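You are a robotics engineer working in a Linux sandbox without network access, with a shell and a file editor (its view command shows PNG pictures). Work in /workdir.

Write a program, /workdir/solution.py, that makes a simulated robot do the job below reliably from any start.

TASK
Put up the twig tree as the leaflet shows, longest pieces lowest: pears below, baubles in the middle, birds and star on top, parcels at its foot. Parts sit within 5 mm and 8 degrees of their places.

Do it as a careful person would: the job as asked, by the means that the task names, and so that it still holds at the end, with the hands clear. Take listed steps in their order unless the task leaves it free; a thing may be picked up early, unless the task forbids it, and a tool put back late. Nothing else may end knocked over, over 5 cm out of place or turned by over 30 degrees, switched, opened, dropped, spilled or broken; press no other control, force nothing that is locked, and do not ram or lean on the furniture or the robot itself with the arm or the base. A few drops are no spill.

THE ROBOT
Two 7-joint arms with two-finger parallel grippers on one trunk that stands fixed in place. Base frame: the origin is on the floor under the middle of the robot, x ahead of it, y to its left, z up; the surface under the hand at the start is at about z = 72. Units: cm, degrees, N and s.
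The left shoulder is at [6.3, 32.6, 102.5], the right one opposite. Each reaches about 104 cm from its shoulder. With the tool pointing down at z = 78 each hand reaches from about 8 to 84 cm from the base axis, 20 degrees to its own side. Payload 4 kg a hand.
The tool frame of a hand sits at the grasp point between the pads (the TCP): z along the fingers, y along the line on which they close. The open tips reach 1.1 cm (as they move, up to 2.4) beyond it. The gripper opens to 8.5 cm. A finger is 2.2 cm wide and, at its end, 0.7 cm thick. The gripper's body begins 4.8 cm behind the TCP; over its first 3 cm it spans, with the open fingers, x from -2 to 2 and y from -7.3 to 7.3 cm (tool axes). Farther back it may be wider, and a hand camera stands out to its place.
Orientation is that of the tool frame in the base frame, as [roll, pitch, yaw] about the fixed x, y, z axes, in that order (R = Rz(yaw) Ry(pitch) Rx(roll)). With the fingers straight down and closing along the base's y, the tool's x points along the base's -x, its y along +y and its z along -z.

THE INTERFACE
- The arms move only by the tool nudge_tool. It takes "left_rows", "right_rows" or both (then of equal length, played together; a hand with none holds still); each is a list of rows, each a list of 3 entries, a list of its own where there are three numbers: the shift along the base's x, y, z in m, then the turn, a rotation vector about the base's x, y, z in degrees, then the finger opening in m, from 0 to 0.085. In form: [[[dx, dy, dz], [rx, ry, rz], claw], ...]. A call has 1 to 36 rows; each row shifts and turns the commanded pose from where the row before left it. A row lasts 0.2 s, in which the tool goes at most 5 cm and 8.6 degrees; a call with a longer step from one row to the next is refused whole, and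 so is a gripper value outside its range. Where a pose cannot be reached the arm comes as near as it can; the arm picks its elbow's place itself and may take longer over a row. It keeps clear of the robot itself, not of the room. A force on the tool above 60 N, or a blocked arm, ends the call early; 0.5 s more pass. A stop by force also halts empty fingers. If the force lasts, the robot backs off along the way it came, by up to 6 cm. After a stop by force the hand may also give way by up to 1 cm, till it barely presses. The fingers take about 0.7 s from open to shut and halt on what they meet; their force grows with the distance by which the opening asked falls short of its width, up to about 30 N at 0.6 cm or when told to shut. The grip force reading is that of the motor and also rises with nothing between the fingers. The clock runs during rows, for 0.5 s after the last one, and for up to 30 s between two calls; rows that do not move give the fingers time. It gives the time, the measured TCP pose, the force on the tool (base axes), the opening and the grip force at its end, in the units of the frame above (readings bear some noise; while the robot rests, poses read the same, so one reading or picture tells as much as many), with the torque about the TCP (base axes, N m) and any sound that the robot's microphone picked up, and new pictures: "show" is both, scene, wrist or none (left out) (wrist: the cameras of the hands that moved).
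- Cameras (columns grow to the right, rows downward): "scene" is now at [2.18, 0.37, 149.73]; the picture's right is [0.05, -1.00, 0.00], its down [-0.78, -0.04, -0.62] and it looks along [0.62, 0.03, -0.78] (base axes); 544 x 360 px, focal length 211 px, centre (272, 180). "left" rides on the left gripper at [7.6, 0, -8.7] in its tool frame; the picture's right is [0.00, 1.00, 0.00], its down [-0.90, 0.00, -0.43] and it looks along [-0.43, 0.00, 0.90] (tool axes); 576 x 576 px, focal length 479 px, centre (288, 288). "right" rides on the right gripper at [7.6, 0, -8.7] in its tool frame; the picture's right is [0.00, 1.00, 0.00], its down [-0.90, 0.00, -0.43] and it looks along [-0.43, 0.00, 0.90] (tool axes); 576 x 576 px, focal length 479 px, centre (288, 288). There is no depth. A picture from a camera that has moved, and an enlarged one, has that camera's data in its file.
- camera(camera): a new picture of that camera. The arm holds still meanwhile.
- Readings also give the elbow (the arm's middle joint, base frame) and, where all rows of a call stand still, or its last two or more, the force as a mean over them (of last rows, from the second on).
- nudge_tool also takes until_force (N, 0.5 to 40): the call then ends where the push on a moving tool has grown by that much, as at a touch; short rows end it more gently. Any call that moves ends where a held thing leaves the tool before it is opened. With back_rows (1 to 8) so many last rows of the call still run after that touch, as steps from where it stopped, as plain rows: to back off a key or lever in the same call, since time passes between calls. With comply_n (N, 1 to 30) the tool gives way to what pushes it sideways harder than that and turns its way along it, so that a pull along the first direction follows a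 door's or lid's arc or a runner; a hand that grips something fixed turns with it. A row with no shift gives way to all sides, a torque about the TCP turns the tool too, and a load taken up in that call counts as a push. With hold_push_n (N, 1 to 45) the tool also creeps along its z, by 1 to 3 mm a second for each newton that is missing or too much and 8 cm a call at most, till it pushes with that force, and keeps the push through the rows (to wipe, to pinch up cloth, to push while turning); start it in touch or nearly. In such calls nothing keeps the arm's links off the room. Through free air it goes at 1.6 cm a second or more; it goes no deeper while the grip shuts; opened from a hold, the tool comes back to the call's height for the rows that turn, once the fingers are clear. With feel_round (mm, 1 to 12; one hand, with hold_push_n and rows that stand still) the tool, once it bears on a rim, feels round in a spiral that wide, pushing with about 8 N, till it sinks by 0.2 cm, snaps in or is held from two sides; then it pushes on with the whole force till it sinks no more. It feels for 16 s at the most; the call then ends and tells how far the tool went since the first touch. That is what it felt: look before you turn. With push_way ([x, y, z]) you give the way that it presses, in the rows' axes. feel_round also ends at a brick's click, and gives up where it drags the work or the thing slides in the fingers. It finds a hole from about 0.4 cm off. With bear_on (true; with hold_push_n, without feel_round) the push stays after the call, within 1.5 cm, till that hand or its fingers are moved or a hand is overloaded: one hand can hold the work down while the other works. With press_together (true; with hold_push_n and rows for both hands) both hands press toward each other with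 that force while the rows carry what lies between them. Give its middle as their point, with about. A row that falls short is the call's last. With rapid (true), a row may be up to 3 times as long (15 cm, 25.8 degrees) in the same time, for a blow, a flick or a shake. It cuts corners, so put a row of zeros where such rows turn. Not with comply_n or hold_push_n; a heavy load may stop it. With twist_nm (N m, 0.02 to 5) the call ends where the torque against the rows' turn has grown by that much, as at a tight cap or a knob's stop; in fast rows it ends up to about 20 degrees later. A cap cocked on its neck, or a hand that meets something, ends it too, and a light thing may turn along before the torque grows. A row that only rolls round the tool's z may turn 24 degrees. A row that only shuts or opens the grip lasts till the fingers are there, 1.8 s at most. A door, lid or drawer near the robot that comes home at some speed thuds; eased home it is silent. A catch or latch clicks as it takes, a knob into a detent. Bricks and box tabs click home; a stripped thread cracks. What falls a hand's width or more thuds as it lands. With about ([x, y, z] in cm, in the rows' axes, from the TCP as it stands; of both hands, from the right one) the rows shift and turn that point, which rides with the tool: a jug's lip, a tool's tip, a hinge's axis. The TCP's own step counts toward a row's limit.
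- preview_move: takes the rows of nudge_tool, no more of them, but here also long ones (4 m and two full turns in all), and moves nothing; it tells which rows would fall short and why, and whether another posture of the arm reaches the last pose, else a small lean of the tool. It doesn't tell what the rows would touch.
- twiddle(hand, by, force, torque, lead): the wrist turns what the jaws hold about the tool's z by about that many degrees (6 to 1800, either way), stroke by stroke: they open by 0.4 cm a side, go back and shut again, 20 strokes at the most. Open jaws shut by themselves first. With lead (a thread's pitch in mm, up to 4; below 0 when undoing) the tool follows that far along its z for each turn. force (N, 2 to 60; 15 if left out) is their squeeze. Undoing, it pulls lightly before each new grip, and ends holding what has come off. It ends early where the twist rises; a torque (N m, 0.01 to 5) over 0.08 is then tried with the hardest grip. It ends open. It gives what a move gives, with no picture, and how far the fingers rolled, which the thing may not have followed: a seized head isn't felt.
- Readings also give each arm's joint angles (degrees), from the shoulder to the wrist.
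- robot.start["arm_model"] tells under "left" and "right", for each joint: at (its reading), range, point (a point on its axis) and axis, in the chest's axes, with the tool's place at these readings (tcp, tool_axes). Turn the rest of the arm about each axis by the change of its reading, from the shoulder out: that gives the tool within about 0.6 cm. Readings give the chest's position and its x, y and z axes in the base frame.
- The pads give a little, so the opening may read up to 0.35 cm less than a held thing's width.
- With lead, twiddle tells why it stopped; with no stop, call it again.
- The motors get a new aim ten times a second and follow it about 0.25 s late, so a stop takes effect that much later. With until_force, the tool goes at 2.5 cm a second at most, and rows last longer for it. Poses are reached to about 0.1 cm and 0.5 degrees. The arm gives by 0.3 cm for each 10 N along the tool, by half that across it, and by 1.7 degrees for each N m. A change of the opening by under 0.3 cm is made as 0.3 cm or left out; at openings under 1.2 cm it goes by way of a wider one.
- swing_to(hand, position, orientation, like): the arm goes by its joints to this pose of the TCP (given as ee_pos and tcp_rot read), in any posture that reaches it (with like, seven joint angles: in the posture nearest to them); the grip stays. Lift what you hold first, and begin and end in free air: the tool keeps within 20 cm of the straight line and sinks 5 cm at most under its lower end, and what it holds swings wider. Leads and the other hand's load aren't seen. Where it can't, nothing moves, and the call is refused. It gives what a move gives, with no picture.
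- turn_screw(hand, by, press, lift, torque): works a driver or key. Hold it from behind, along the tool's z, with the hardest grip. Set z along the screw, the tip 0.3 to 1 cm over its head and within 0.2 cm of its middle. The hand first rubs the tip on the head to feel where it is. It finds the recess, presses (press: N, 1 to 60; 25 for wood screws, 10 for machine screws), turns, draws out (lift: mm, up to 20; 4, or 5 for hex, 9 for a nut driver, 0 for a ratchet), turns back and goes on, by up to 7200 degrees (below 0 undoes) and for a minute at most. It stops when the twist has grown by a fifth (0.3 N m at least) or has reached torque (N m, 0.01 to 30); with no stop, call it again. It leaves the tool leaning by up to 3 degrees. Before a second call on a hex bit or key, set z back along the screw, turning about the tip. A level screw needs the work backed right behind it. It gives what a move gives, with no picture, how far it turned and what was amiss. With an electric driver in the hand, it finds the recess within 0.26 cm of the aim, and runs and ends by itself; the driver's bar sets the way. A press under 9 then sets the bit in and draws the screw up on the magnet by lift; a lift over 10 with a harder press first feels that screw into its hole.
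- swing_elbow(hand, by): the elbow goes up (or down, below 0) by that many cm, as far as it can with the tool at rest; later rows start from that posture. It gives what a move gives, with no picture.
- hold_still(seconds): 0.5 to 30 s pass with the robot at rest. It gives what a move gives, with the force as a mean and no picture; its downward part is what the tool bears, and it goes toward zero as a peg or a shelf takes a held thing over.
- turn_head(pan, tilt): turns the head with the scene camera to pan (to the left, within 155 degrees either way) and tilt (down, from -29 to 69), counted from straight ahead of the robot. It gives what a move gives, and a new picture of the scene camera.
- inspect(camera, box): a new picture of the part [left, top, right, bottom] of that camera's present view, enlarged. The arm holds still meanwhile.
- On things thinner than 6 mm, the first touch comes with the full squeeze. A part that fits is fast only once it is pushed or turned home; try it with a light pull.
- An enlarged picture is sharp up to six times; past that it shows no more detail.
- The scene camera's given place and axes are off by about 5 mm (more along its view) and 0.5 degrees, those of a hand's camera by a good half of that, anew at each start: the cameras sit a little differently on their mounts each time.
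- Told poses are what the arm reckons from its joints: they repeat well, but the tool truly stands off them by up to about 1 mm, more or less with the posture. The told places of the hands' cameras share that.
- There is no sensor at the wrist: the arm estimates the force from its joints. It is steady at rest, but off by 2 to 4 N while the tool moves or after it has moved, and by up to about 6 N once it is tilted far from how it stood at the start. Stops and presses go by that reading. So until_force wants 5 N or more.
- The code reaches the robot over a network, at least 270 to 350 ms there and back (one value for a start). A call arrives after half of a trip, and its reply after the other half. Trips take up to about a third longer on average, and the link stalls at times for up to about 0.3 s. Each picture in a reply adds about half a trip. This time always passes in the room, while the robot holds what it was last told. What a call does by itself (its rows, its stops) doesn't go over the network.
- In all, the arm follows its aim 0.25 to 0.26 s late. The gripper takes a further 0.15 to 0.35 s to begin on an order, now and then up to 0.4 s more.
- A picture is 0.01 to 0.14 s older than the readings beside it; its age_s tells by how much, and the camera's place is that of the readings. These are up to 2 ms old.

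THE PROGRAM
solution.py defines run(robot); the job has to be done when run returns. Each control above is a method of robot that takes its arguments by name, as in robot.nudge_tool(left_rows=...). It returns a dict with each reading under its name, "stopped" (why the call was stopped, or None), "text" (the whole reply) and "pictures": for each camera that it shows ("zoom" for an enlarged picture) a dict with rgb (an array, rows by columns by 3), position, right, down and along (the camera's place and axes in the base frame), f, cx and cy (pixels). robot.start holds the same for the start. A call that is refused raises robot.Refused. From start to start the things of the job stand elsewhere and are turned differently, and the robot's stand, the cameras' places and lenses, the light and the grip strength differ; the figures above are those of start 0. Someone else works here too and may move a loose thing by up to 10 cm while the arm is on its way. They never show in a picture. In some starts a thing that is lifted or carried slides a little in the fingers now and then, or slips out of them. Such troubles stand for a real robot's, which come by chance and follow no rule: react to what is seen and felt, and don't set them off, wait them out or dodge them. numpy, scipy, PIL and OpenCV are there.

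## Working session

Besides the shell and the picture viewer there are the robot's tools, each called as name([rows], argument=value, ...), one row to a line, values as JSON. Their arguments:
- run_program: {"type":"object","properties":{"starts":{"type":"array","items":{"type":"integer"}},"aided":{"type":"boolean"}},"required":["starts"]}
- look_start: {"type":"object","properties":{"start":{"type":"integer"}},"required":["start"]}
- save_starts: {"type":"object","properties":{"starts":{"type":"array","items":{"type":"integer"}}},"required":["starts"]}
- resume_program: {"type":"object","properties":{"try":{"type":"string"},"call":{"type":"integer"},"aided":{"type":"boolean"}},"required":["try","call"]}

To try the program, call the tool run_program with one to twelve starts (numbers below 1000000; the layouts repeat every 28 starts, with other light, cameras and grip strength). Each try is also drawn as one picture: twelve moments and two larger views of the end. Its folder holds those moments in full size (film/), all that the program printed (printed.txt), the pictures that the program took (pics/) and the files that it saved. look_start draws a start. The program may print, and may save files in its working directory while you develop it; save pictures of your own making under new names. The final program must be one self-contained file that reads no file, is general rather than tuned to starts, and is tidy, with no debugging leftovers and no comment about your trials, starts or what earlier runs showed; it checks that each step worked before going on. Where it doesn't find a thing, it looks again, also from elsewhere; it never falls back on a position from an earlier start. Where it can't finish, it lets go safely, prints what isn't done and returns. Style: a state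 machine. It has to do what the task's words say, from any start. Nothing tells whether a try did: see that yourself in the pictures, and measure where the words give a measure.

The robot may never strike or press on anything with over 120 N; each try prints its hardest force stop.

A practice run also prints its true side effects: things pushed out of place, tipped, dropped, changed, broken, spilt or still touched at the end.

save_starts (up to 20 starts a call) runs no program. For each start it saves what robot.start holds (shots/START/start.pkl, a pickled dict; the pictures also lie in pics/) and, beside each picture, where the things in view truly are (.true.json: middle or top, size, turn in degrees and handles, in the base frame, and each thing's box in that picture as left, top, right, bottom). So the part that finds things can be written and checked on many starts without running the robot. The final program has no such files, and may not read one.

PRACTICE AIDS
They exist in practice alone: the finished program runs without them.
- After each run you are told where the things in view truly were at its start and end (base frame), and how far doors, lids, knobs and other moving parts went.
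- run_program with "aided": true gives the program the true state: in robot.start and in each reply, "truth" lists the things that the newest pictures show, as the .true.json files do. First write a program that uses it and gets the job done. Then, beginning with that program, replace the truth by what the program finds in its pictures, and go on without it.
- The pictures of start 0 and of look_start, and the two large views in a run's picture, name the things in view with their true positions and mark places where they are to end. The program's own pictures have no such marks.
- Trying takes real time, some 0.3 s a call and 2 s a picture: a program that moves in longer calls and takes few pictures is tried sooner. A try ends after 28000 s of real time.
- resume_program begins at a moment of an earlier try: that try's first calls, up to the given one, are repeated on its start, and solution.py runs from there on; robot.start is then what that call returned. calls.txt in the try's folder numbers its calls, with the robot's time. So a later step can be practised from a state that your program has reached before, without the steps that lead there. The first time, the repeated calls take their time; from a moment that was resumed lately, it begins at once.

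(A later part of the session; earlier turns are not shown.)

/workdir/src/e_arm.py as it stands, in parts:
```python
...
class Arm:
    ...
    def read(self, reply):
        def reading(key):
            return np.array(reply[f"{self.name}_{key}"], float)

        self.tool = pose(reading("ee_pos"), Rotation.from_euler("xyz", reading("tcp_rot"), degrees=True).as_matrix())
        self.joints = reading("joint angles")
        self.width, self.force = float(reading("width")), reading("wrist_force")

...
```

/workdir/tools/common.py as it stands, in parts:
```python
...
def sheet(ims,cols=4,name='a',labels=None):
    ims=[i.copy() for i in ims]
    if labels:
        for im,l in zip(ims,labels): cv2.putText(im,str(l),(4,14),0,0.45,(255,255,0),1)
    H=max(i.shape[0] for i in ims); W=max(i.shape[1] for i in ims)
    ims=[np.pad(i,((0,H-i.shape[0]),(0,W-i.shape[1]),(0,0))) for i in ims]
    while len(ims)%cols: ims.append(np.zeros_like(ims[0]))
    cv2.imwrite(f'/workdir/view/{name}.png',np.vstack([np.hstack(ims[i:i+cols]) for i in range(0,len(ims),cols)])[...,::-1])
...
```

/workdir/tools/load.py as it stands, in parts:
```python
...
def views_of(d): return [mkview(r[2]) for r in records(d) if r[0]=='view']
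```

```bash
cd /workdir && cat src/b_kit.py && cat src/c_fit.py
```

```text
# ---------------------------------------------------------------------------
# The shapes of the kit and of the gripper. A part's origin is the face it is seated on, z is up.
# ---------------------------------------------------------------------------

TABLE = 72.0
PLAIN, BARK, GOLD, WHITE, RED, BLUE, PURPLE, GREEN, WOOD, BLACK = range(10)
RECESSES = [(-4.8, -3.0), (0.0, -5.6), (4.8, -3.0)]


def peg(half, length):
    """A square peg with a chamfered end: its solid and its marks."""
    corners = square(half, 0.25 - length)
    solid = np.vstack([square(half, 0), corners, square(half - 0.11, -length)])
    return (solid, WHITE), [(c * [1, 1, 0], c, unit(c * [1, 1, 0])) for c in corners]


def base_shape():
    solids = [(lathe([(8.2, 0), (8.2, 1.4)], 48), BLACK), (lathe([(8.1, 1.4), (8.1, 2.0)], 48), GREEN),
              (lathe([(2.1, 2.0), (2.4, 3.8)], 32), WHITE), (lathe([(2.6, 3.8), (2.6, 5.2)], 32), WHITE)]
    marks = rim(ring(8.1, 2.0, 48)) + rim(ring(2.6, 5.2, 32)) + rim(square(0.52, 5.2))
    for x, y in RECESSES:
        marks += rim(square(1.27, 2.0, x, y))
    return Shape(solids, marks)


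def trunk_shape(height):
    end = np.array([2.0 * EX + 0.96 * bearing(a) for a in range(-90, 91, 30)])
    top = np.vstack([end, -end]) + height * EZ
    foot, creases = peg(0.5, 1.6)
    solids = [(np.vstack([top, top - 1.8 * EZ]), BARK), (lathe([(0.92, 0), (0.92, height - 1.8)], 12), BARK), foot]
    sockets = rim(square(0.52, height)) + rim(square(0.32, height, 2.0)) + rim(square(0.32, height, -2.0))
    return Shape(solids, rim(top) + sockets + creases)


def twig_bends(length):
    return np.array([[0, 0, 0.8], [0.39 * length, 0, 1.0], [0.8 * length, 0, 1.72], [length, 0, 2.7]])


def branch_shape(length):
    bends = twig_bends(length)
    foot, creases = peg(0.3, 1.8)
    solids = [(box((-0.7, -0.65, 0), (0.7, 0.65, 1.5), 0.2), BARK), foot,
              (lathe([(0.41, 2.6), (0.71, 3.3)], 16, length), GOLD),
              (lathe([(0.25, 3.3), (0.25, 4.15), (0.09, 4.4)], 10, length), GOLD)]
    solids += [(rod(a, b, 0.35, 0.35, 10), BARK) for a, b in zip(bends, bends[1:])]
    for fork, berry in ((bends[1], bends[1] + [1.3, 1.4, 0.5]), (bends[2], bends[2] + [1.27, -1.4, 0.5])):
        solids += [(rod(fork, berry, 0.16, 0.16, 6), BARK), (ball(berry, 0.26, 24), WHITE)]
    return Shape(solids, rim(ring(0.71, 3.3, 16, length)) + creases, frail=range(7, 11))


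def star_shape():
    foot, creases = peg(0.5, 1.6)
    solids = [foot, (lathe([(0.9, 0), (0.63, 0.5)], 16), GOLD), (lathe([(0.63, 0.5), (0.59, 2), (0.32, 4.2)], 16), GOLD)]
    for ray in range(0, 360, 72):
        corners = [(0, 0, 0.6), (ray - 36, 1.0, 0.5), (ray + 36, 1.0, 0.5), (ray, 2.2, 0.15)]
        solids.append(([5.2 * EZ + r * turn(EY * a) @ EZ + s * t * EY for a, r, t in corners for s in (-1, 1)], GOLD))
    return Shape(solids, creases)


def hollow_foot(radius):
    return rim(ring(radius, 0), -EZ) + rim(ring(0.5, 0), -EZ) + rim(ring(0.3, 0.25, 12), -EZ)


def pear_shape():
    return Shape([(lathe([(0.8, 0), (1.24, 0.4), (1.39, 1.0), (1.24, 1.6), (0.69, 2.5)]), GOLD),
                  (lathe([(0.69, 2.5), (0.55, 3.0), (0.3, 3.3)], 16), GOLD),
                  (lathe([(0.1, 3.3), (0.1, 3.8)], 6), BARK)], hollow_foot(0.8))


def bauble_shape():
    profile = [(0.75, 0), (1.15, 0.45), (1.31, 1.05), (1.14, 1.65), (0.84, 2.05), (0.44, 2.27), (0.05, 2.33)]
    return Shape([(lathe(profile), BLUE)], hollow_foot(0.75))


def bird_shape():
    tail = [(x, s * half, z + t) for x, z, half in ((-0.8, 1.45, 0.45), (-2.0, 2.25, 0.45))
            for s in (-1, 1) for t in (-0.15, 0.15)]
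    return Shape([(lathe([(0.77, 0), (1.03, 0.45), (1.06, 0.9), (1.03, 1.3), (0.86, 1.7), (0.42, 2.07)]), RED),
                  (ball((0.71, 0, 2.2), 0.6), RED), (tail, RED),
                  (rod(np.array([1.2, 0, 2.2]), np.array([1.78, 0, 2.2]), 0.2, 0.02, 6), GOLD)], hollow_foot(0.77))


def parcel_shape(paint):
    bow = [(ball(corner, 0.29, 20), GOLD) for corner in square(0.29, 2.4)]
    marks = rim(square(1.18, 2.4))
    for rot in (turn(EZ * a) for a in range(0, 360, 90)):
        for y in (-0.224, 0.224):
            marks += [(rot @ (0.6, y, 2.4), rot @ (1.2, y, 2.4), EZ), (rot @ (1.2, y, 0), rot @ (1.2, y, 2.4), rot @ EX)]
    return Shape([(box((-1.2, -1.2, 0), (1.2, 1.2, 2.4), 0.04), paint)] + bow, marks)


def finger_tip(width):
    """How far the finger tips reach beyond the TCP at this opening."""
    return np.sqrt(5.66 ** 2 - (width / 2 - 0.6) ** 2) - 3.16


def finger_pair(width, corners):
    """Both fingers' copies of a solid, from (half breadth, out from the pad's face, back from the tip)."""
    return [([(e * x, s * (width / 2 + y), finger_tip(width) - z) for x, y, z in corners for e in (-1, 1)], BLACK)
            for s in (-1, 1)]


def pads(width):
    edge = [(1.1, 3.75), (1.1, 0.5), (1.03, 0.25), (0.85, 0.07), (0.6, 0)]
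    return finger_pair(width, [(x, y, z) for x, z in edge for y in (0, 0.66)])


@functools.cache
def finger_shape(width):
    """The fingers as their own camera sees them."""
    backing = [(0.69, y, z) for y, z in ((0.5, 3.75), (1.35, 3.75), (1.35, 1.13), (1.15, 0.64), (0.5, 0.64))]
    knuckle = [(1.9, y, z) for y in (-0.1, 3.2) for z in (3.3, 6.0)]
    return Shape(pads(width) + finger_pair(width, backing) + finger_pair(width, knuckle), blind=(4, 5))


@functools.cache
def gripper_shape(width):
    """The whole hand, a little ample behind the fingers."""
    backing = [(0.75, 0.6, 0.6), (0.75, 1.25, 0.6), (0.75, 1.45, 1.1), (1.45, 0.1, 3.75), (1.45, 3.3, 4.4),
               (1.45, 0.1, 5.0)]
    inward, outward, back = 0.6 - width / 2, 7.1 - width / 2, finger_tip(width) + 9.3
    links = [(2.1, 0, 3.6), (2.1, 3.4, 4.4), (2.1, inward, back), (2.1, outward, back), (2.1, outward, back - 3.3)]
    palm = [(x, s * y, z) for x in (-2.1, 2.1) for s in (-1, 1) for y, z in ((2.3, -4.6), (4.4, -8), (4.4, -10.2))]
    body = [palm, lathe([(4.2, -9.9), (4.2, -20)], 10), box((3, -1.7, -13), (10.3, 1.7, -8.72)),
            box((3, -5, -16.6), (8, 5, -13.2)), box((-5.6, -1.7, -12.3), (-2.5, 1.7, -7.6))]
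    return Shape(pads(width) + finger_pair(width, backing) + finger_pair(width, links) + [(b, BLACK) for b in body])


def gripper(width):
    return gripper_shape(round(float(np.clip(width, 0, 8.5)), 1))


# ---------------------------------------------------------------------------
# Pictures, and fitting shapes to the edges in them.
# ---------------------------------------------------------------------------

CONTRAST = np.array([[0.3, 0.45, 0.25], [2.2, -2.2, 0.0], [0.0, 1.6, -1.6]], np.float32)


class View:
    """A picture with its camera. `masks` lists (shape, pose) of what stands in front of the scene."""

    def __init__(self, picture, correction=None, hand=None, masks=()):
        self.rgb = np.ascontiguousarray(picture["rgb"], np.uint8)
        told = pose(picture["position"], frame(picture["along"], picture["down"]))
        self.told = told
        self.pose = told if correction is None else told @ correction
        self.f = float(picture["f"])
        self.centre = np.array([picture["cx"] - 0.5, picture["cy"] - 0.5])
        self.size = np.array(self.rgb.shape[1::-1])
        self.hand = hand
        self.masks = list(masks)
        self._levels = {}

    @property
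    def eye(self):
        return self.pose[:3, 3]

    def local(self, points):
        return (points - self.eye) @ self.pose[:3, :3]

    def project(self, points):
        p = self.local(np.asarray(points, float))
        return self.centre + self.f * p[..., :2] / np.maximum(p[..., 2:], 0.1)

    def inside(self, pixels, border=2):
        return ((pixels >= border) & (pixels < self.size - 1 - border)).all(-1)

    def ray(self, pixels):
        flat = (np.asarray(pixels, float) - self.centre) / self.f
        return unit(np.concatenate([flat, np.ones_like(flat[..., :1])], -1) @ self.pose[:3, :3].T)

    def on_level(self, pixels, z):
        ray = self.ray(pixels)
        return self.eye + ray * (z - self.eye[2]) / np.minimum(ray[..., 2:], -1e-3)

    def scale(self, point):
        """Pixels per cm at this point."""
        return self.f / max(self.local(point)[2], 1.0)

    def level(self, k):
        """The picture, halved k times, in channels that stress changes of hue."""
        if k not in self._levels:
            if k == 0:
                rooted = np.sqrt(self.rgb.astype(np.float32) * np.float32(1 / 255) + np.float32(0.02))
                self._levels[0] = cv2.GaussianBlur(cv2.transform(rooted, CONTRAST), (0, 0), 0.7)
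            else:
                self._levels[k] = cv2.pyrDown(self.level(k - 1))
        return self._levels[k]

    def hidden(self, points, others=()):
        """Which points are covered by the masks or by these other (shape, pose)."""
        covered = np.zeros(len(points), bool)
        for shape, place in self.masks + list(others):
            back = inv(place)
            eye, local = apply(back, self.eye), apply(back, points)
            sight = unit(local - eye)
            near = np.linalg.norm(np.cross(sight, shape.centre - eye), axis=1) < shape.radius
            if near.any():
                covered[near] |= shape.crossings(eye, local[near]).min(1) < 0.997
        return covered


class Outline:
    """Points on the edges of a shape that a view can see, with their normals in the picture."""

    def __init__(self, shape, place, view, spacing, others=()):
        ends, owners = [], []
        for k, points in enumerate(shape.solids):
            if k not in shape.blind:
                pixels = view.project(apply(place, points)).astype(np.float32)
                loop = points[cv2.convexHull(pixels, returnPoints=False)[:, 0]]
                ends.append(np.stack([loop, np.roll(loop, -1, axis=0)], 1))
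                owners.append(np.full(len(loop), k))
        eye = apply(inv(place), view.eye)
        facing = (unit(eye - shape.marks[:, 0]) * shape.marks[:, 2]).sum(1) > 0.15
        ends = np.vstack(ends + [shape.marks[facing, :2]])
        owners = np.concatenate(owners + [np.full(facing.sum(), -1)])
        pixels = view.project(apply(place, ends))
        sides = pixels[:, 1] - pixels[:, 0]
        lengths = np.linalg.norm(sides, axis=1) / np.where(owners < 0, 0.7 * spacing, spacing)
        run = np.cumsum(lengths)
        stops = np.arange(0.5, run[-1], max(1.0, run[-1] / 3000))
        side = np.searchsorted(run, stops)
        share = 1 - (run[side] - stops) / lengths[side]
        points = ends[side, 0] + share[:, None] * (ends[side, 1] - ends[side, 0])
        normals = unit(sides[side])[:, ::-1] * [1, -1]
        owners = owners[side]
        world = apply(place, points)
        keep = view.inside(view.project(world), 4) & (view.local(world)[:, 2] > 1)
        points, normals, owners, world = points[keep], normals[keep], owners[keep], world[keep]
        if len(points):
            entry = shape.crossings(eye, points)
            entry[np.flatnonzero(owners >= 0), owners[owners >= 0]] = np.inf
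            sunk = (1 - entry) * np.linalg.norm(points - eye, axis=1)[:, None]
            alike = (shape.paints[owners][:, None] == shape.paints) & (owners >= 0)[:, None]
            keep = ~((sunk > 0.08) | (alike & (sunk > -0.5))).any(1) & ~view.hidden(world, others)
            points, normals, owners = points[keep], normals[keep], owners[keep]
        self.points, self.normals, self.owners = points, normals, owners


def find_edges(view, pixels, normals, reach):
    """The three strongest edges within `reach` pixels along each normal: offsets and strengths (0 to 1)."""
    k = int(np.clip(np.log2(max(reach, 1) / 6), 0, 4))
    step = 2.0 ** k
    half = int(np.ceil(reach / step)) + 2
    line = pixels[:, None] / step + np.arange(-half, half + 1)[:, None] * normals[:, None]
    sideways = 1.5 * normals[:, None, ::-1] * [1, -1]
    profile = sum(cv2.remap(view.level(k), (line + s * sideways).astype(np.float32), None, cv2.INTER_LINEAR,
                            borderMode=cv2.BORDER_REPLICATE) for s in (-1, 0, 1)) / 3
    slope = np.linalg.norm(profile[:, 2:] - profile[:, :-2], axis=2)
    before, here, after = slope[:, :-2], slope[:, 1:-1], slope[:, 2:]
    peaks = np.where((here >= before) & (here > after), here, 0)
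    offsets = np.arange(2 - half, half - 1) + 0.5 * (before - after) / np.minimum(before - 2 * here + after, -1e-9)
    best = np.argsort(-peaks, axis=1)[:, :3]
    peaks = np.take_along_axis(peaks, best, 1) ** 2
    offsets = np.where(peaks > 0, np.take_along_axis(offsets, best, 1), 0)
    return offsets * step, peaks / (peaks + 0.035 ** 2)


class Body:
    """A shape with a pose to be fitted. `slack` gives how far it may lie from its first pose:
    cm along, then degrees about, the `axes` (those of the base frame if left out)."""

    def __init__(self, shape, place, slack=(2, 2, 2, 30, 30, 30), axes=None, pivot=None):
        self.shape, self.pose, self.first = shape, place.copy(), place.copy()
        self.pivot = shape.centre if pivot is None else np.asarray(pivot, float)
        axes = np.kron(np.eye(2), np.eye(3) if axes is None else axes)
        self.prior = axes @ np.diag(np.r_[slack[:3], np.radians(slack[3:])] ** -2.0) @ axes.T
        self.score, self.scores, self.spread = 0.0, [], np.full(6, np.inf)

    def drift(self):
        return np.r_[apply(self.pose, self.pivot) - apply(self.first, self.pivot),
                     cv2.Rodrigues(self.pose[:3, :3] @ self.first[:3, :3].T)[0][:, 0]]

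    def move(self, step):
        rot, centre = cv2.Rodrigues(step[3:].copy())[0], apply(self.pose, self.pivot)
        self.pose = pose(centre + step[:3] - rot @ centre, rot) @ self.pose


def fit(bodies, views, reaches=(0.5, 0.25, 0.12, 0.06), others=(), loose=(), count=120):
    """Moves the bodies till their outlines lie on the pictures' edges, searching `reaches` cm wide in turn.

    `loose` lists (views, slack): groups of views whose camera may shift and turn by so much, together.
    Returns the correction found for each group. Each body gets a score: the share of its outline confirmed.
    """
    size = 6 * (len(bodies) + len(loose))
    group = {id(view): k for k, (members, _) in enumerate(loose) for view in members}
    corrections = [np.eye(4) for _ in loose]
    for reach in reaches:
        sights = []
        for b, body in enumerate(bodies):
            rest = [(other.shape, other.pose) for other in bodies if other is not body] + list(others)
            for view in views:
                scale = view.scale(apply(body.pose, body.shape.centre))
                spacing = np.clip(scale * body.shape.radius * 7 / count, 2.0, 14.0)
                outline = Outline(body.shape, body.pose, view, spacing, rest)
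                if len(outline.points) > 3:
                    pixels = view.project(apply(body.pose, outline.points))
                    width = max(reach * scale, 2.5)
                    offsets, strengths = find_edges(view, pixels, outline.normals, width)
                    found = (pixels * outline.normals).sum(1)[:, None] + offsets
                    sights.append((b, view, outline, found, strengths, width, scale))
        for narrowing in (0.8, 0.55, 0.4, 0.3):
            normal, pull = np.zeros((size, size)), np.zeros(size)
            for b, view, outline, found, strengths, width, scale in sights:
                body, rot = bodies[b], view.pose[:3, :3]
                world = apply(body.pose, outline.points)
                local = view.local(world)
                flat = local[:, :2] / local[:, 2:]
                misses = found - ((view.centre + view.f * flat) * outline.normals).sum(1)[:, None]
                trust = strengths / (1 + (misses / (width * narrowing)) ** 2) ** 2
                pick = np.arange(len(world)), trust.argmax(1)
                weight = trust[pick] / (width * 0.6) ** 2
                slope = np.column_stack([outline.normals, -(flat * outline.normals).sum(1)]) * view.f / local[:, 2:]
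                rows = np.zeros((len(world), size))
                rows[:, 6 * b:6 * b + 3] = slope @ rot.T
                rows[:, 6 * b + 3:6 * b + 6] = np.cross(world - apply(body.pose, body.pivot), slope @ rot.T)
                if id(view) in group:
                    c = 6 * (len(bodies) + group[id(view)])
                    rows[:, c:c + 6] = -np.hstack([slope, np.cross(local, slope)])
                normal += rows.T @ (rows * weight[:, None])
                pull += rows.T @ (weight * misses[pick])
            priors = [(body.prior, body.drift()) for body in bodies]
            priors += [(np.diag(np.r_[slack[:3], np.radians(slack[3:])] ** -2.0),
                        np.r_[t[:3, 3], cv2.Rodrigues(t[:3, :3])[0][:, 0]])
                       for (_, slack), t in zip(loose, corrections)]
            for k, (prior, drift) in enumerate(priors):
                normal[6 * k:6 * k + 6, 6 * k:6 * k + 6] += prior
                pull[6 * k:6 * k + 6] -= prior @ drift
            steps = np.linalg.solve(normal, pull).reshape(-1, 6)
            for body, step in zip(bodies, steps):
                body.move(step)
            for k, step in enumerate(steps[len(bodies):]):
                change = pose(step[:3], cv2.Rodrigues(step[3:].copy())[0])
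                corrections[k] = corrections[k] @ change
                for view in loose[k][0]:
                    view.pose = view.pose @ change
    spreads = np.sqrt(np.diag(np.linalg.inv(normal))).reshape(-1, 6)
    for b, body in enumerate(bodies):
        hits = {}
        for _, view, outline, found, strengths, width, scale in (s for s in sights if s[0] == b):
            misses = found - (view.project(apply(body.pose, outline.points)) * outline.normals).sum(1)[:, None]
            hits[id(view)] = (strengths * (np.abs(misses) < max(1.2, 0.035 * scale))).max(1)
        body.scores = [float(hits[id(v)].mean()) if id(v) in hits else None for v in views]
        body.seen = [len(hits.get(id(v), ())) for v in views]
        body.score = float(np.concatenate(list(hits.values())).mean()) if hits else 0.0
        body.spread = spreads[b]
    return corrections
```

```bash
cd /workdir && cat src/e_arm.py && cat src/f_route.py
```

```text
# ---------------------------------------------------------------------------
# The arms: kinematics, and the robot's controls.
# ---------------------------------------------------------------------------

UPPER_ARM, FOREARM, WRIST_TO_TCP = 42.08, 31.43, 30.95
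JOINT_LOW = np.array([-172, -123, -172, 14, -172, 10, -171])
JOINT_HIGH = np.array([172, 123, 172, 142, 172, 114, 171])
SWIVEL = 55.0
DOWN = np.diag([-1.0, 1.0, -1.0])
CAMERA = pose((7.6, 0, -8.63), frame((-0.431, 0, 0.902), (-0.902, 0, -0.431)))


class Trouble(Exception):
    """A step did not work out."""


class Arm:
    """One arm with its hand and camera."""

    def __init__(self, robot, name):
        self.robot, self.name = robot, name
        self.side = 1 if name == "left" else -1
        model = robot.start["arm_model"][name]
        chest = pose(robot.start["chest position"], np.transpose(robot.start["chest axes"]))
        self.rest_joints = np.array(model["at"], float)
        self.rest_points, self.rest_axes = apply(chest, model["point"]), unit(model["axis"]) @ chest[:3, :3].T
        self.rest_tool = chest @ pose(model["tcp"], frame(model["tool_axes"][2], model["tool_axes"][1]))
        self.skews = np.cross(np.eye(3), self.rest_axes[:, None])
        self.shoulder = self.rest_points[1]
        self.home = pose((40, 42 * self.side, 100), DOWN)
        self.mount = np.eye(4)
        self.other = self.load = None
        self.read(robot.start)
        self.opening = min(self.width, 8.5)

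    def read(self, reply):
        def reading(key):
            return np.array(reply[f"{self.name}_{key}"], float)

        self.tool = pose(reading("ee_pos"), Rotation.from_euler("xyz", reading("tcp_rot"), degrees=True).as_matrix())
        self.joints = reading("joint angles")
        self.width, self.force = float(reading("width")), reading("wrist_force")

    def chain(self, joints):
        """The tool's pose, and a point on each joint's axis, and those axes."""
        change = np.radians(joints - self.rest_joints)[:, None, None]
        links = np.tile(np.eye(4), (7, 1, 1))
        links[:, :3, :3] += np.sin(change) * self.skews + (1 - np.cos(change)) * self.skews @ self.skews
        links[:, :3, 3] = self.rest_points - (links[:, :3, :3] @ self.rest_points[..., None])[..., 0]
        for k in range(1, 7):
            links[k] = links[k - 1] @ links[k]
        points = (links[:, :3, :3] @ self.rest_points[..., None])[..., 0] + links[:, :3, 3]
        return links[6] @ self.rest_tool, points, (links[:, :3, :3] @ self.rest_axes[..., None])[..., 0]

    def swivel_axes(self, wrist):
        line = unit(wrist - self.shoulder)
        up = unit(EZ - line[..., 2:] * line)
        return line, up, self.side * np.cross(up, line)

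    def swivel(self, joints):
        """How far the elbow leans outward from its highest place."""
        elbow, wrist = self.chain(joints)[1][[3, 5]]
        _, up, out = self.swivel_axes(wrist)
        return float(np.degrees(np.arctan2((elbow - self.shoulder) @ out, (elbow - self.shoulder) @ up)))

    def postures(self, tools, swivel=SWIVEL):
        """Joint angles, to a few degrees, for a stack of tool poses. Out of reach, the elbow's angle is 0."""
        def between(a, b, axis):
            return np.arctan2((np.cross(a, b) * axis).sum(-1), (a * b).sum(-1))

        tools = np.asarray(tools)
        hand = tools[..., :3, 2]
        wrist = tools[..., :3, 3] - WRIST_TO_TCP * hand
        span = np.linalg.norm(wrist - self.shoulder, axis=-1, keepdims=True).clip(12, UPPER_ARM + FOREARM - 1e-3)
        line, up, out = self.swivel_axes(wrist)
        along = (UPPER_ARM ** 2 - FOREARM ** 2 + span ** 2) / (2 * span)
        cos, sin, _ = bearing(swivel)
        upper = unit(along * line + np.sqrt(UPPER_ARM ** 2 - along ** 2) * (cos * up + sin * out))
        fore = unit(span * line - UPPER_ARM * upper)
        hinges = [unit(np.cross(a, b)) for a, b in ((EZ, upper), (upper, fore), (fore, hand))]
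        return [-self.side, 1, self.side, 1, self.side, 1, self.side] * np.degrees(np.stack([
            between(EY, hinges[0], EZ), between(EZ, upper, hinges[0]), between(hinges[0], hinges[1], upper),
            between(upper, fore, hinges[1]), between(hinges[1], hinges[2], fore), between(fore, hand, hinges[2]),
            between(hinges[2], -tools[..., :3, 1], hand)], -1))

    def ease(self, tools):
        """By how many degrees the joints stay clear of their limits, over the usual range of the elbow."""
        return np.min([joint_room(self.postures(tools, SWIVEL + more)) for more in (-10, 10)], axis=0)

    def follow(self, joints, path):
        """The postures along a path, as the robot picks them (least joint motion); None past a limit."""
        postures = []
        for target in path:
            for share in (0.5, 1.0):
                tool, points, axes = self.chain(joints)
                jacobian = np.hstack([np.cross(axes, tool[:3, 3] - points), axes]).T
                error = np.r_[target[:3, 3] - tool[:3, 3], cv2.Rodrigues(target[:3, :3] @ tool[:3, :3].T)[0][:, 0]]
                joints = joints + share * np.degrees(jacobian.T @ np.linalg.solve(jacobian @ jacobian.T, error))
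            if joint_room(joints) < min(0, joint_room(self.joints) - 0.5):
                return None
            postures.append(joints)
        return postures

    def spine(self, joints):
        """Points along the arm's links, from the middle of the upper arm to the back of the hand."""
        tool, points, _ = self.chain(joints)
        corners = [points[2], points[3], points[5], apply(tool, (0, 0, -20))]
        return np.vstack([np.linspace(a, b, n) for a, b, n in zip(corners, corners[1:], (5, 8, 4))])

    def call(self, control, **arguments):
        try:
            reply = getattr(self.robot, control)(**arguments)
        except self.robot.Refused as refusal:
            raise Trouble(f"{control} was refused: {refusal}") from refusal
        for arm in (self, self.other):
            if f"{arm.name}_ee_pos" in reply:
                arm.read(reply)
        return reply

    def play(self, path, start=None, **options):
        """Runs through these poses, a row each. Returns why the robot stopped early, or None."""
        poses = [self.tool if start is None else start] + list(path)
        rows = [[((b[:3, 3] - a[:3, 3]) / 100).tolist(), turn_vector(b[:3, :3] @ a[:3, :3].T).tolist(),
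                 self.opening / 100] for a, b in zip(poses, poses[1:])]
        for k in range(0, len(rows), 36):
            stopped = self.call("nudge_tool", **{f"{self.name}_rows": rows[k:k + 36]}, **options)["stopped"]
            if stopped:
                return stopped
        return None

    def slide(self, target, step=2.0, **options):
        """Goes straight to a pose."""
        return self.play(glide(self.tool, target, step, min(8.0, 4 * step)), **options)

    def grip(self, opening):
        self.opening = float(np.clip(opening, 0, 8.5))
        self.play([self.tool])

    def swing(self, target):
        """Goes to a pose by its joints, to end in the usual posture."""
        self.call("swing_to", hand=self.name, position=target[:3, 3].tolist(),
                  orientation=Rotation.from_matrix(target[:3, :3]).as_euler("xyz", degrees=True).tolist(),
                  like=self.postures(target).tolist())

    def set_elbow(self, joints):
        """Swings the elbow to where it is in this posture."""
        rise = self.chain(joints)[1][3, 2] - self.chain(self.joints)[1][3, 2]
        if abs(rise) > 1:
            self.call("swing_elbow", hand=self.name, by=float(rise))

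    def masks(self):
        """This arm as (shape, pose), for what it hides in a picture."""
        elbow, wrist = self.chain(self.joints)[1][[3, 5]]
        links = [(rod(elbow, wrist, 6, 5.5, 8), BLACK), (rod(wrist, apply(self.tool, (0, 0, -20)), 5.5, 4.5, 8), BLACK)]
        return [(gripper(self.width), self.tool), (Shape(links), np.eye(4))]

    def picture(self, target=None, radius=0.0):
        """A picture from this hand, enlarged to show `radius` around the target if one is given."""
        zoom, lens = 1, self.robot.start["pictures"][self.name]
        size = len(lens["rgb"])
        if target is not None:
            local = apply(inv(self.tool @ CAMERA @ self.mount), target)
            zoom = max([1] + [z for z in (1.5, 2, 3, 4) if size / z > 2 * radius * lens["f"] / local[2]])
        if zoom > 1:
            side = int(size / zoom)
            corner = np.clip(size / 2 + lens["f"] * local[:2] / local[2] - side / 2, 0, size - side).astype(int)
            shot = self.call("inspect", camera=self.name, box=[*corner.tolist(), *(corner + side).tolist()])
            picture = shot["pictures"]["zoom"]
        else:
            picture = self.call("camera", camera=self.name)["pictures"][self.name]
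        view = View(picture, self.mount, self, [(gripper(self.width), self.tool)] + self.other.masks())
        view.tool, view.width = self.tool, self.width
        DEV.view(view)  #D
        return view


def joint_room(joints):
    return np.minimum(joints - JOINT_LOW, JOINT_HIGH - joints).min(-1)


def swing_and_roll(a, b):
    """The turn from pose a to pose b: the swing of the z axis (a rotation vector), and the roll about it."""
    swing = unit(np.cross(a[:3, 2], b[:3, 2])) * angle(a[:3, 2], b[:3, 2])
    return swing, yaw_of((turn(swing) @ a[:3, :3]).T @ b[:3, :3])


def glide(a, b, step=4.0, turn_step=8.0, laps=0):
    """Poses on the straight way from a to b, with `laps` more full turns about the tool's axis."""
    swing, roll = swing_and_roll(a, b)
    roll += 360 * laps
    shift = b[:3, 3] - a[:3, 3]
    count = int(max(np.linalg.norm(shift) / step, np.hypot(np.linalg.norm(swing), roll) / turn_step)) + 1
    return [pose(a[:3, 3] + t * shift, turn(t * swing) @ a[:3, :3] @ turn(t * roll * EZ))
            for t in np.arange(1, count + 1) / count]


# ---------------------------------------------------------------------------
# Keeping clear of things, and finding ways through the air.
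# ---------------------------------------------------------------------------

AMPLE = 3.0
ROBOT_FRONT = 17.0


class Clutter:
    """What stands around, as clouds of (points, pad): each point keeps things off by its pad."""

    def __init__(self, clouds):
        clouds = list(clouds) + [(np.zeros((1, 3)), 0.0)]
        self.points = np.vstack([points for points, _ in clouds]).astype(np.float32)
        self.pads = np.concatenate([np.full(len(points), pad, np.float32) for points, pad in clouds])
        self.squares = (self.points ** 2).sum(1)

    def room(self, shape, place, table=True):
        """How far a shape at this pose stays from everything, up to AMPLE."""
        centre = apply(place, shape.centre).astype(np.float32)
        near = self.squares - 2 * self.points @ centre + centre @ centre < (shape.radius + AMPLE + self.pads) ** 2
        local, pads = apply(inv(place), self.points[near]), self.pads[near]
        near = (np.abs(local - shape.centre) - shape.half).max(1, initial=0) < AMPLE + pads
        room = (shape.heights(local[near]) - pads[near]).min(initial=AMPLE)
        low = apply(place, shape.firm_points).min(0)
        return float(min(room, low[0] - ROBOT_FRONT, low[2] - TABLE if table else AMPLE))

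    def arm_room(self, spine):
        high = self.points[:, 2] + self.pads > spine[:, 2].min() - 6 - AMPLE
        spans = cdist(spine, self.points[high]) - self.pads[high]
        return float(min(spans.min(initial=99), spine[:, 2].min() - TABLE) - 6)

    def hand_room(self, arm, tool):
        """The room around a hand at this pose, with what it carries."""
        room = self.room(gripper(arm.width), tool)
        return min(room, self.room(arm.load.kind.shape, tool @ arm.load.in_hand)) if arm.load else room


def detours(start, goal, home):
    """Lists of poses to pass through on the way to the goal, the plain ones first."""
    def raised(end, z, back):
        inward = unit((home[:3, 3] - end[:3, 3]) * [1, 1, 0])
        return shifted(end, back * inward + max(z - end[2, 3], 0) * EZ)

    yield []
    top = max(start[2, 3], goal[2, 3])
    for z, back in ((top, 0), (top + 5, 0), (top + 10, 0), (top + 5, 10), (top + 16, 5), (top + 10, 20), (106, 12)):
        first, last = raised(start, z, back), raised(goal, z, back)
        yield from ([first], [last], [first, last])
    out, into = shifted(start, -8 * start[:3, 2]), shifted(goal, -8 * goal[:3, 2])
    yield [out, into]
    rng = np.random.default_rng(0)
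    for k in range(24):
        middle = home[:3, 3] + (rng.uniform(-1, 1, 3) * [12, 22, 10] if k else 0)
        first, last = (out, into) if k % 2 else (raised(start, top + 6, 4), raised(goal, top + 6, 4))
        yield [first, pose(middle, start[:3, :3]), pose(middle, goal[:3, :3]), last]
        yield [first, pose(middle, DOWN @ turn(EZ * rng.uniform(-180, 180))), last]


def lay_path(arm, corners, swivel, step):
    """Poses through the corners, rolling the way that keeps the last joint off its stop, with a rest at each."""
    path, roll_joint = [], arm.joints[6]
    for a, b in zip(corners, corners[1:]):
        wanted = arm.postures(b, swivel)[6]
        laps = round((arm.side * (wanted - roll_joint) - swing_and_roll(a, b)[1]) / 360)
        if max(gap(a, b)) > 0.01 or laps:
            path += path[-1:] + glide(a, b, step, laps=laps)
        roll_joint = wanted
    return path or corners[-1:]


def find_route(arm, goal, clutter, then=(), step=4.0, tries=None):
    """A posture to set out from and a path to the goal, from which the arm can go on through `then`; or None."""
    def clear(path):
        for a, b in zip([arm.tool] + path, path):
            for tool in glide(a, b, 2.2, 6):
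                need = min([1.5] + [0.8 * room for end, room in ends if gap(tool, end)[0] < 6])
                if clutter.hand_room(arm, tool) < need - 0.02:
                    return False
        return True

    ends = [(end, clutter.hand_room(arm, end)) for end in (arm.tool, goal)]
    swivel = arm.swivel(arm.joints)
    starts = [arm.joints] if 30 < swivel < 85 else []
    for wanted in (SWIVEL, 80, 35):
        if abs(wanted - swivel) > 12 and swivel > 0:
            guess = arm.joints + wrap(arm.postures(arm.tool, wanted) - arm.postures(arm.tool, swivel))
            starts += (arm.follow(guess, [arm.tool] * 2) or [])[1:]
    arm_need = min(1.0, clutter.arm_room(arm.spine(arm.joints)) - 0.3)
    for corners in itertools.islice(detours(arm.tool, goal, arm.home), tries):
        path = lay_path(arm, [arm.tool] + corners + [goal], np.clip(swivel, 40, 70), step)
        if joint_room(arm.postures(path) * [1, 1, 1, 1, 1, 1, 0]).min() < -12 or not clear(path):
            continue
        ways = []
        for start in starts or [arm.joints]:
            postures = arm.follow(start, path + list(then))
            if postures and all(clutter.arm_room(arm.spine(q)) > arm_need for q in postures[::-2]):
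                ways.append((max(abs(arm.swivel(q) - SWIVEL) for q in postures[::-3]), start))
                if ways[-1][0] < 32:
                    break
        stray, start = min(ways, key=lambda way: way[0], default=(np.inf, None))
        if stray < max(48, abs(swivel - SWIVEL) + 3):
            return start, path
    return None
```

```bash
cd /workdir && cat tools/dev.py tools/common.py tools/load.py tools/build.py exp/e5.py
```

```text
import pickle,time,traceback
np.set_printoptions(precision=2,suppress=True,linewidth=200)
def show(T): return np.r_[T[:3,3],turn_vector(T[:3,:3])]
class Dev:
    def __init__(s): s.out=None; s.n=0; s.clock=0; s.calls=0; s.on=True
    def log(s,*a):
        if not s.on: return
        if s.out is None: s.out=open('out.txt','w'); s.t0=time.time()
        print(f'[{s.calls} {s.clock:.0f}s r{time.time()-s.t0:.0f} c{time.process_time():.0f}]',*a,file=s.out,flush=True)
    def dump(s,rec):
        if not s.on: return
        with open('log.pkl','ab') as f: pickle.dump(rec,f)
    def view(s,v):
        v.n=s.n; s.n+=1; a=v.hand
        s.dump(('view',v.n,dict(call=s.calls,hand=a.name,told=v.told,mount=a.mount,f=v.f,centre=v.centre,tool=v.tool,width=v.width,otool=a.other.tool,owidth=a.other.width,ojoints=a.other.joints,joints=a.joints,jpg=cv2.imencode('.png',v.rgb)[1] if KEEP else None)))
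KEEP=True
DEV=Dev()
_call=Arm.call
def _logged(self,control,**kw):
    r=_call(self,control,**kw); DEV.calls+=1; DEV.clock=r.get('clock',DEV.clock); DEV.reply=r
    if r.get('stopped'): DEV.log('  stopped:',self.name,r['stopped'],self.force)
    for l in r.get('text','').split('\n'):
        if 'sound' in l.lower() or 'short' in l.lower(): DEV.log('  text:',l[:200])
    return r
Arm.call=_logged
import pickle,json,sys,time,glob,os
os.environ.setdefault('OPENBLAS_NUM_THREADS','1')
for _f in sorted(glob.glob('/workdir/src/[a-z]_*.py')):
    exec(compile(open(_f).read(),_f,'exec'))
np.set_printoptions(precision=3,suppress=True,linewidth=170)
def draw(view,items,sz=None,gamma=0.75,spacing=3,others=()):
    im=(255*(view.rgb/255.)**gamma).astype(np.uint8); k=1
    if sz: k=sz/im.shape[0]; im=cv2.resize(im,None,fx=k,fy=k,interpolation=cv2.INTER_AREA if k<1 else cv2.INTER_CUBIC)
    cols=[(0,255,255),(255,0,255),(0,255,0),(255,0,0)]
    for i,(sh,T) in enumerate(items):
        o=Outline(sh,T,view,spacing/k,[x for j,x in enumerate(items) if j!=i]+list(others))
        for p in ((view.project(apply(T,o.points))+0.5)*k-0.5).round().astype(int):
            if 0<=p[0]<im.shape[1] and 0<=p[1]<im.shape[0]: im[p[1],p[0]]=cols[i%4]
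    return im
def sheet(ims,cols=4,name='a',labels=None):
    ims=[i.copy() for i in ims]
    if labels:
        for im,l in zip(ims,labels): cv2.putText(im,str(l),(4,14),0,0.45,(255,255,0),1)
    H=max(i.shape[0] for i in ims); W=max(i.shape[1] for i in ims)
    ims=[np.pad(i,((0,H-i.shape[0]),(0,W-i.shape[1]),(0,0))) for i in ims]
    while len(ims)%cols: ims.append(np.zeros_like(ims[0]))
    cv2.imwrite(f'/workdir/view/{name}.png',np.vstack([np.hstack(ims[i:i+cols]) for i in range(0,len(ims),cols)])[...,::-1])
def triang(views,pix):
    A=np.zeros((3,3));b=np.zeros(3)
    for v,p in zip(views,pix):
        r=v.ray(p); M=np.eye(3)-np.outer(r,r); A+=M; b+=M@v.eye
    X=np.linalg.solve(A,b); return X,[float(np.linalg.norm(np.cross(v.ray(p),X-v.eye)).round(3)) for v,p in zip(views,pix)]
exec(open('/workdir/tools/common.py').read()); exec(open('/workdir/tools/shapefit.py').read())
class FakeRobot:
    class Refused(Exception): pass
    def __init__(s,n=3): s.start=pickle.load(open(f'/workdir/shots/{n}/start.pkl','rb'))
def arms(n=3):
    r=FakeRobot(n); L,R=Arm(r,'left'),Arm(r,'right'); L.other,R.other=R,L; return {'left':L,'right':R}
ARMS=arms()
def records(d):
    out=[]
    with open(f'/workdir/runs/{d}/log.pkl','rb') as f:
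        while True:
            try: out.append(pickle.load(f))
            except EOFError: return out
def mkview(r,mount=None):
    a=ARMS[r['hand']]; o=a.other; o.joints,o.tool,o.width=r['ojoints'],r['otool'],r['owidth']; T=r['told']
    v=View(dict(rgb=cv2.imdecode(r['jpg'],1),position=T[:3,3],along=T[:3,2],down=T[:3,1],f=r['f'],cx=r['centre'][0]+.5,cy=r['centre'][1]+.5),r['mount'] if mount is None else mount,a,[(gripper(r['width']),r['tool'])]+o.masks())
    v.tool,v.width=r['tool'],r['width']; return v
def views_of(d): return [mkview(r[2]) for r in records(d) if r[0]=='view']
"""python3 tools/build.py [final] [extra files...] -> solution.py"""
import sys,glob,re
args=sys.argv[1:]; final='final' in args; args=[a for a in args if a!='final']
text=''.join(open(f).read().rstrip('\n')+'\n\n\n' for f in sorted(glob.glob('/workdir/src/[a-z]_*.py')))
if final: text=''.join(l for l in text.splitlines(True) if not l.rstrip().endswith('#D'))
else: text+=open('/workdir/tools/dev.py').read()+'\n'+''.join(open(a).read()+'\n' for a in args)
text=text.rstrip('\n')+'\n'
compile(text,'solution.py','exec'); open('/workdir/solution.py','w').write(text); print(len(text.splitlines()),'lines')
def run(robot):
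    L,R=Arm(robot,'left'),Arm(robot,'right'); L.other,R.other=R,L
    for a in (L,R): a.swing(a.home)
    def go(a,T):
        r=find_route(a,T,Clutter([(a.other.spine(a.other.joints),8)]))
        if r is None: DEV.log('no path',show(T)); return False
        if r[0] is not a.joints: T0=a.tool; s0=a.swivel(a.joints); a.set_elbow(r[0]); DEV.log('elbow',s0,a.swivel(r[0]),a.swivel(a.joints),gap(T0,a.tool))
        q=a.follow(a.joints,r[1]); a.play(r[1]); DEV.log(T[:3,3],a.joints,a.joints-q[-1] if q else None,round(a.swivel(a.joints)),a.tool[:3,3]-T[:3,3]); return True
    for a in (L,R):
        a.grip(3.0); a.picture(); a.grip(8.5)
        for k,x in enumerate((36,48,60,70)):
            for y in ((46,28,10) if k%2==0 else (10,28,46)):
                if go(a,pose((x,y*a.side,100),turn(EY*-(15 if x>65 else 0))@DOWN)): a.picture()
        go(a,a.home)
```

```bash
cd /workdir && ls view runs/010_start7 shots/7 shots/7/pics && cat tools/mont.py && python3 - <<'E'
exec(open('/workdir/tools/load.py').read())
V=views_of('010_start7')
sheet([cv2.resize(v.rgb,(280,280),interpolation=cv2.INTER_AREA) for v in V[1:13]+V[14:]],6,'a',labels=list(range(1,13))+list(range(14,26)))
print(json.dumps(json.load(open('/workdir/shots/7/pics/000_scene.true.json')))[:1500])
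E
```

```text
runs/010_start7:
calls.txt
film
film.png
log.pkl
out.txt
pics
printed.txt
solution.py

shots/7:
pics
start.pkl

shots/7/pics:
000_left.json
000_left.png
000_left.true.json
000_right.json
000_right.png
000_right.true.json
000_scene.json
000_scene.png
000_scene.true.json

view:
a.png
cal006.pkl
m0.png
m1.png
po.pkl
import pickle,numpy as np,cv2,sys
for k in range(2):
    ims=[]
    for s in range(14*k,14*k+14):
        d=pickle.load(open(f'shots/{s}/start.pkl','rb'))
        im=d['pictures']['scene']['rgb'][60:300,110:450].copy()
        im=cv2.resize(im,None,fx=1.4,fy=1.4,interpolation=cv2.INTER_CUBIC)
        cv2.putText(im,str(s),(5,20),0,0.7,(255,0,0),2)
        ims.append(im)
    ims+= [np.zeros_like(ims[0])]*2
    M=np.vstack([np.hstack(ims[i*4:i*4+4]) for i in range(4)])
    cv2.imwrite(f'view/m{k}.png',M[...,::-1])
{"time_s": 0.0, "things": [{"name": "tree base", "centre": [70.9, -6.0, 74.6], "size": [16.4, 16.4, 5.2], "yaw": -87.0, "tilt": 0, "foot_top_z": [72.0, 77.2], "box": [261, 152, 303, 186]}, {"name": "tiny parcel", "centre": [62.6, -32.7, 73.2], "size": [2.4, 2.4, 2.4], "yaw": -58.0, "tilt": 0, "foot_top_z": [72.0, 74.4], "box": [348, 178, 358, 188]}, {"name": "tiny parcel", "centre": [51.9, -39.8, 73.2], "size": [2.4, 2.4, 2.4], "yaw": -80.0, "tilt": 0, "foot_top_z": [72.0, 74.4], "box": [374, 201, 385, 211]}, {"name": "tiny parcel", "centre": [50.8, -27.9, 73.2], "size": [2.4, 2.4, 2.4], "yaw": 16.0, "tilt": 0, "foot_top_z": [72.0, 74.4], "box": [342, 204, 352, 215]}, {"name": "long trunk piece", "centre": [76.9, -20.5, 76.6], "size": [5.9, 2.0, 8.0], "yaw": -90.0, "tilt": 0, "foot_top_z": [72.6, 80.6], "box": [311, 142, 326, 157]}, {"name": "long branch", "centre": [49.9, 10.1, 73.1], "size": [9.3, 3.2, 6.2], "yaw": -48.0, "tilt": 26, "foot_top_z":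 [68.2, 77.9], "box": [226, 204, 250, 224]}, {"name": "tree pear", "centre": [77.6, -29.4, 73.9], "size": [2.8, 2.8, 3.8], "yaw": 8.0, "tilt": 0, "foot_top_z": [72.0, 75.8], "box": [334, 150, 341, 159]}, {"name": "long branch", "centre": [53.3, -4.2, 73.1], "size": [9.3, 3.2, 6.2], "yaw": 171.0, "tilt": 26, "foot_top_z": [68.2, 77.9], "box": [273, 192, 284, 218]}, {"name": "tree pear", "centre": [76.2, -34.5, 73.9], "size": [2.8, 2.8, 3.8], "yaw": 26.0, "tilt": 0, "foot_top_z": [72.0, 75.8], "box": [347, 153, 354, 161]}, {"name": "
```

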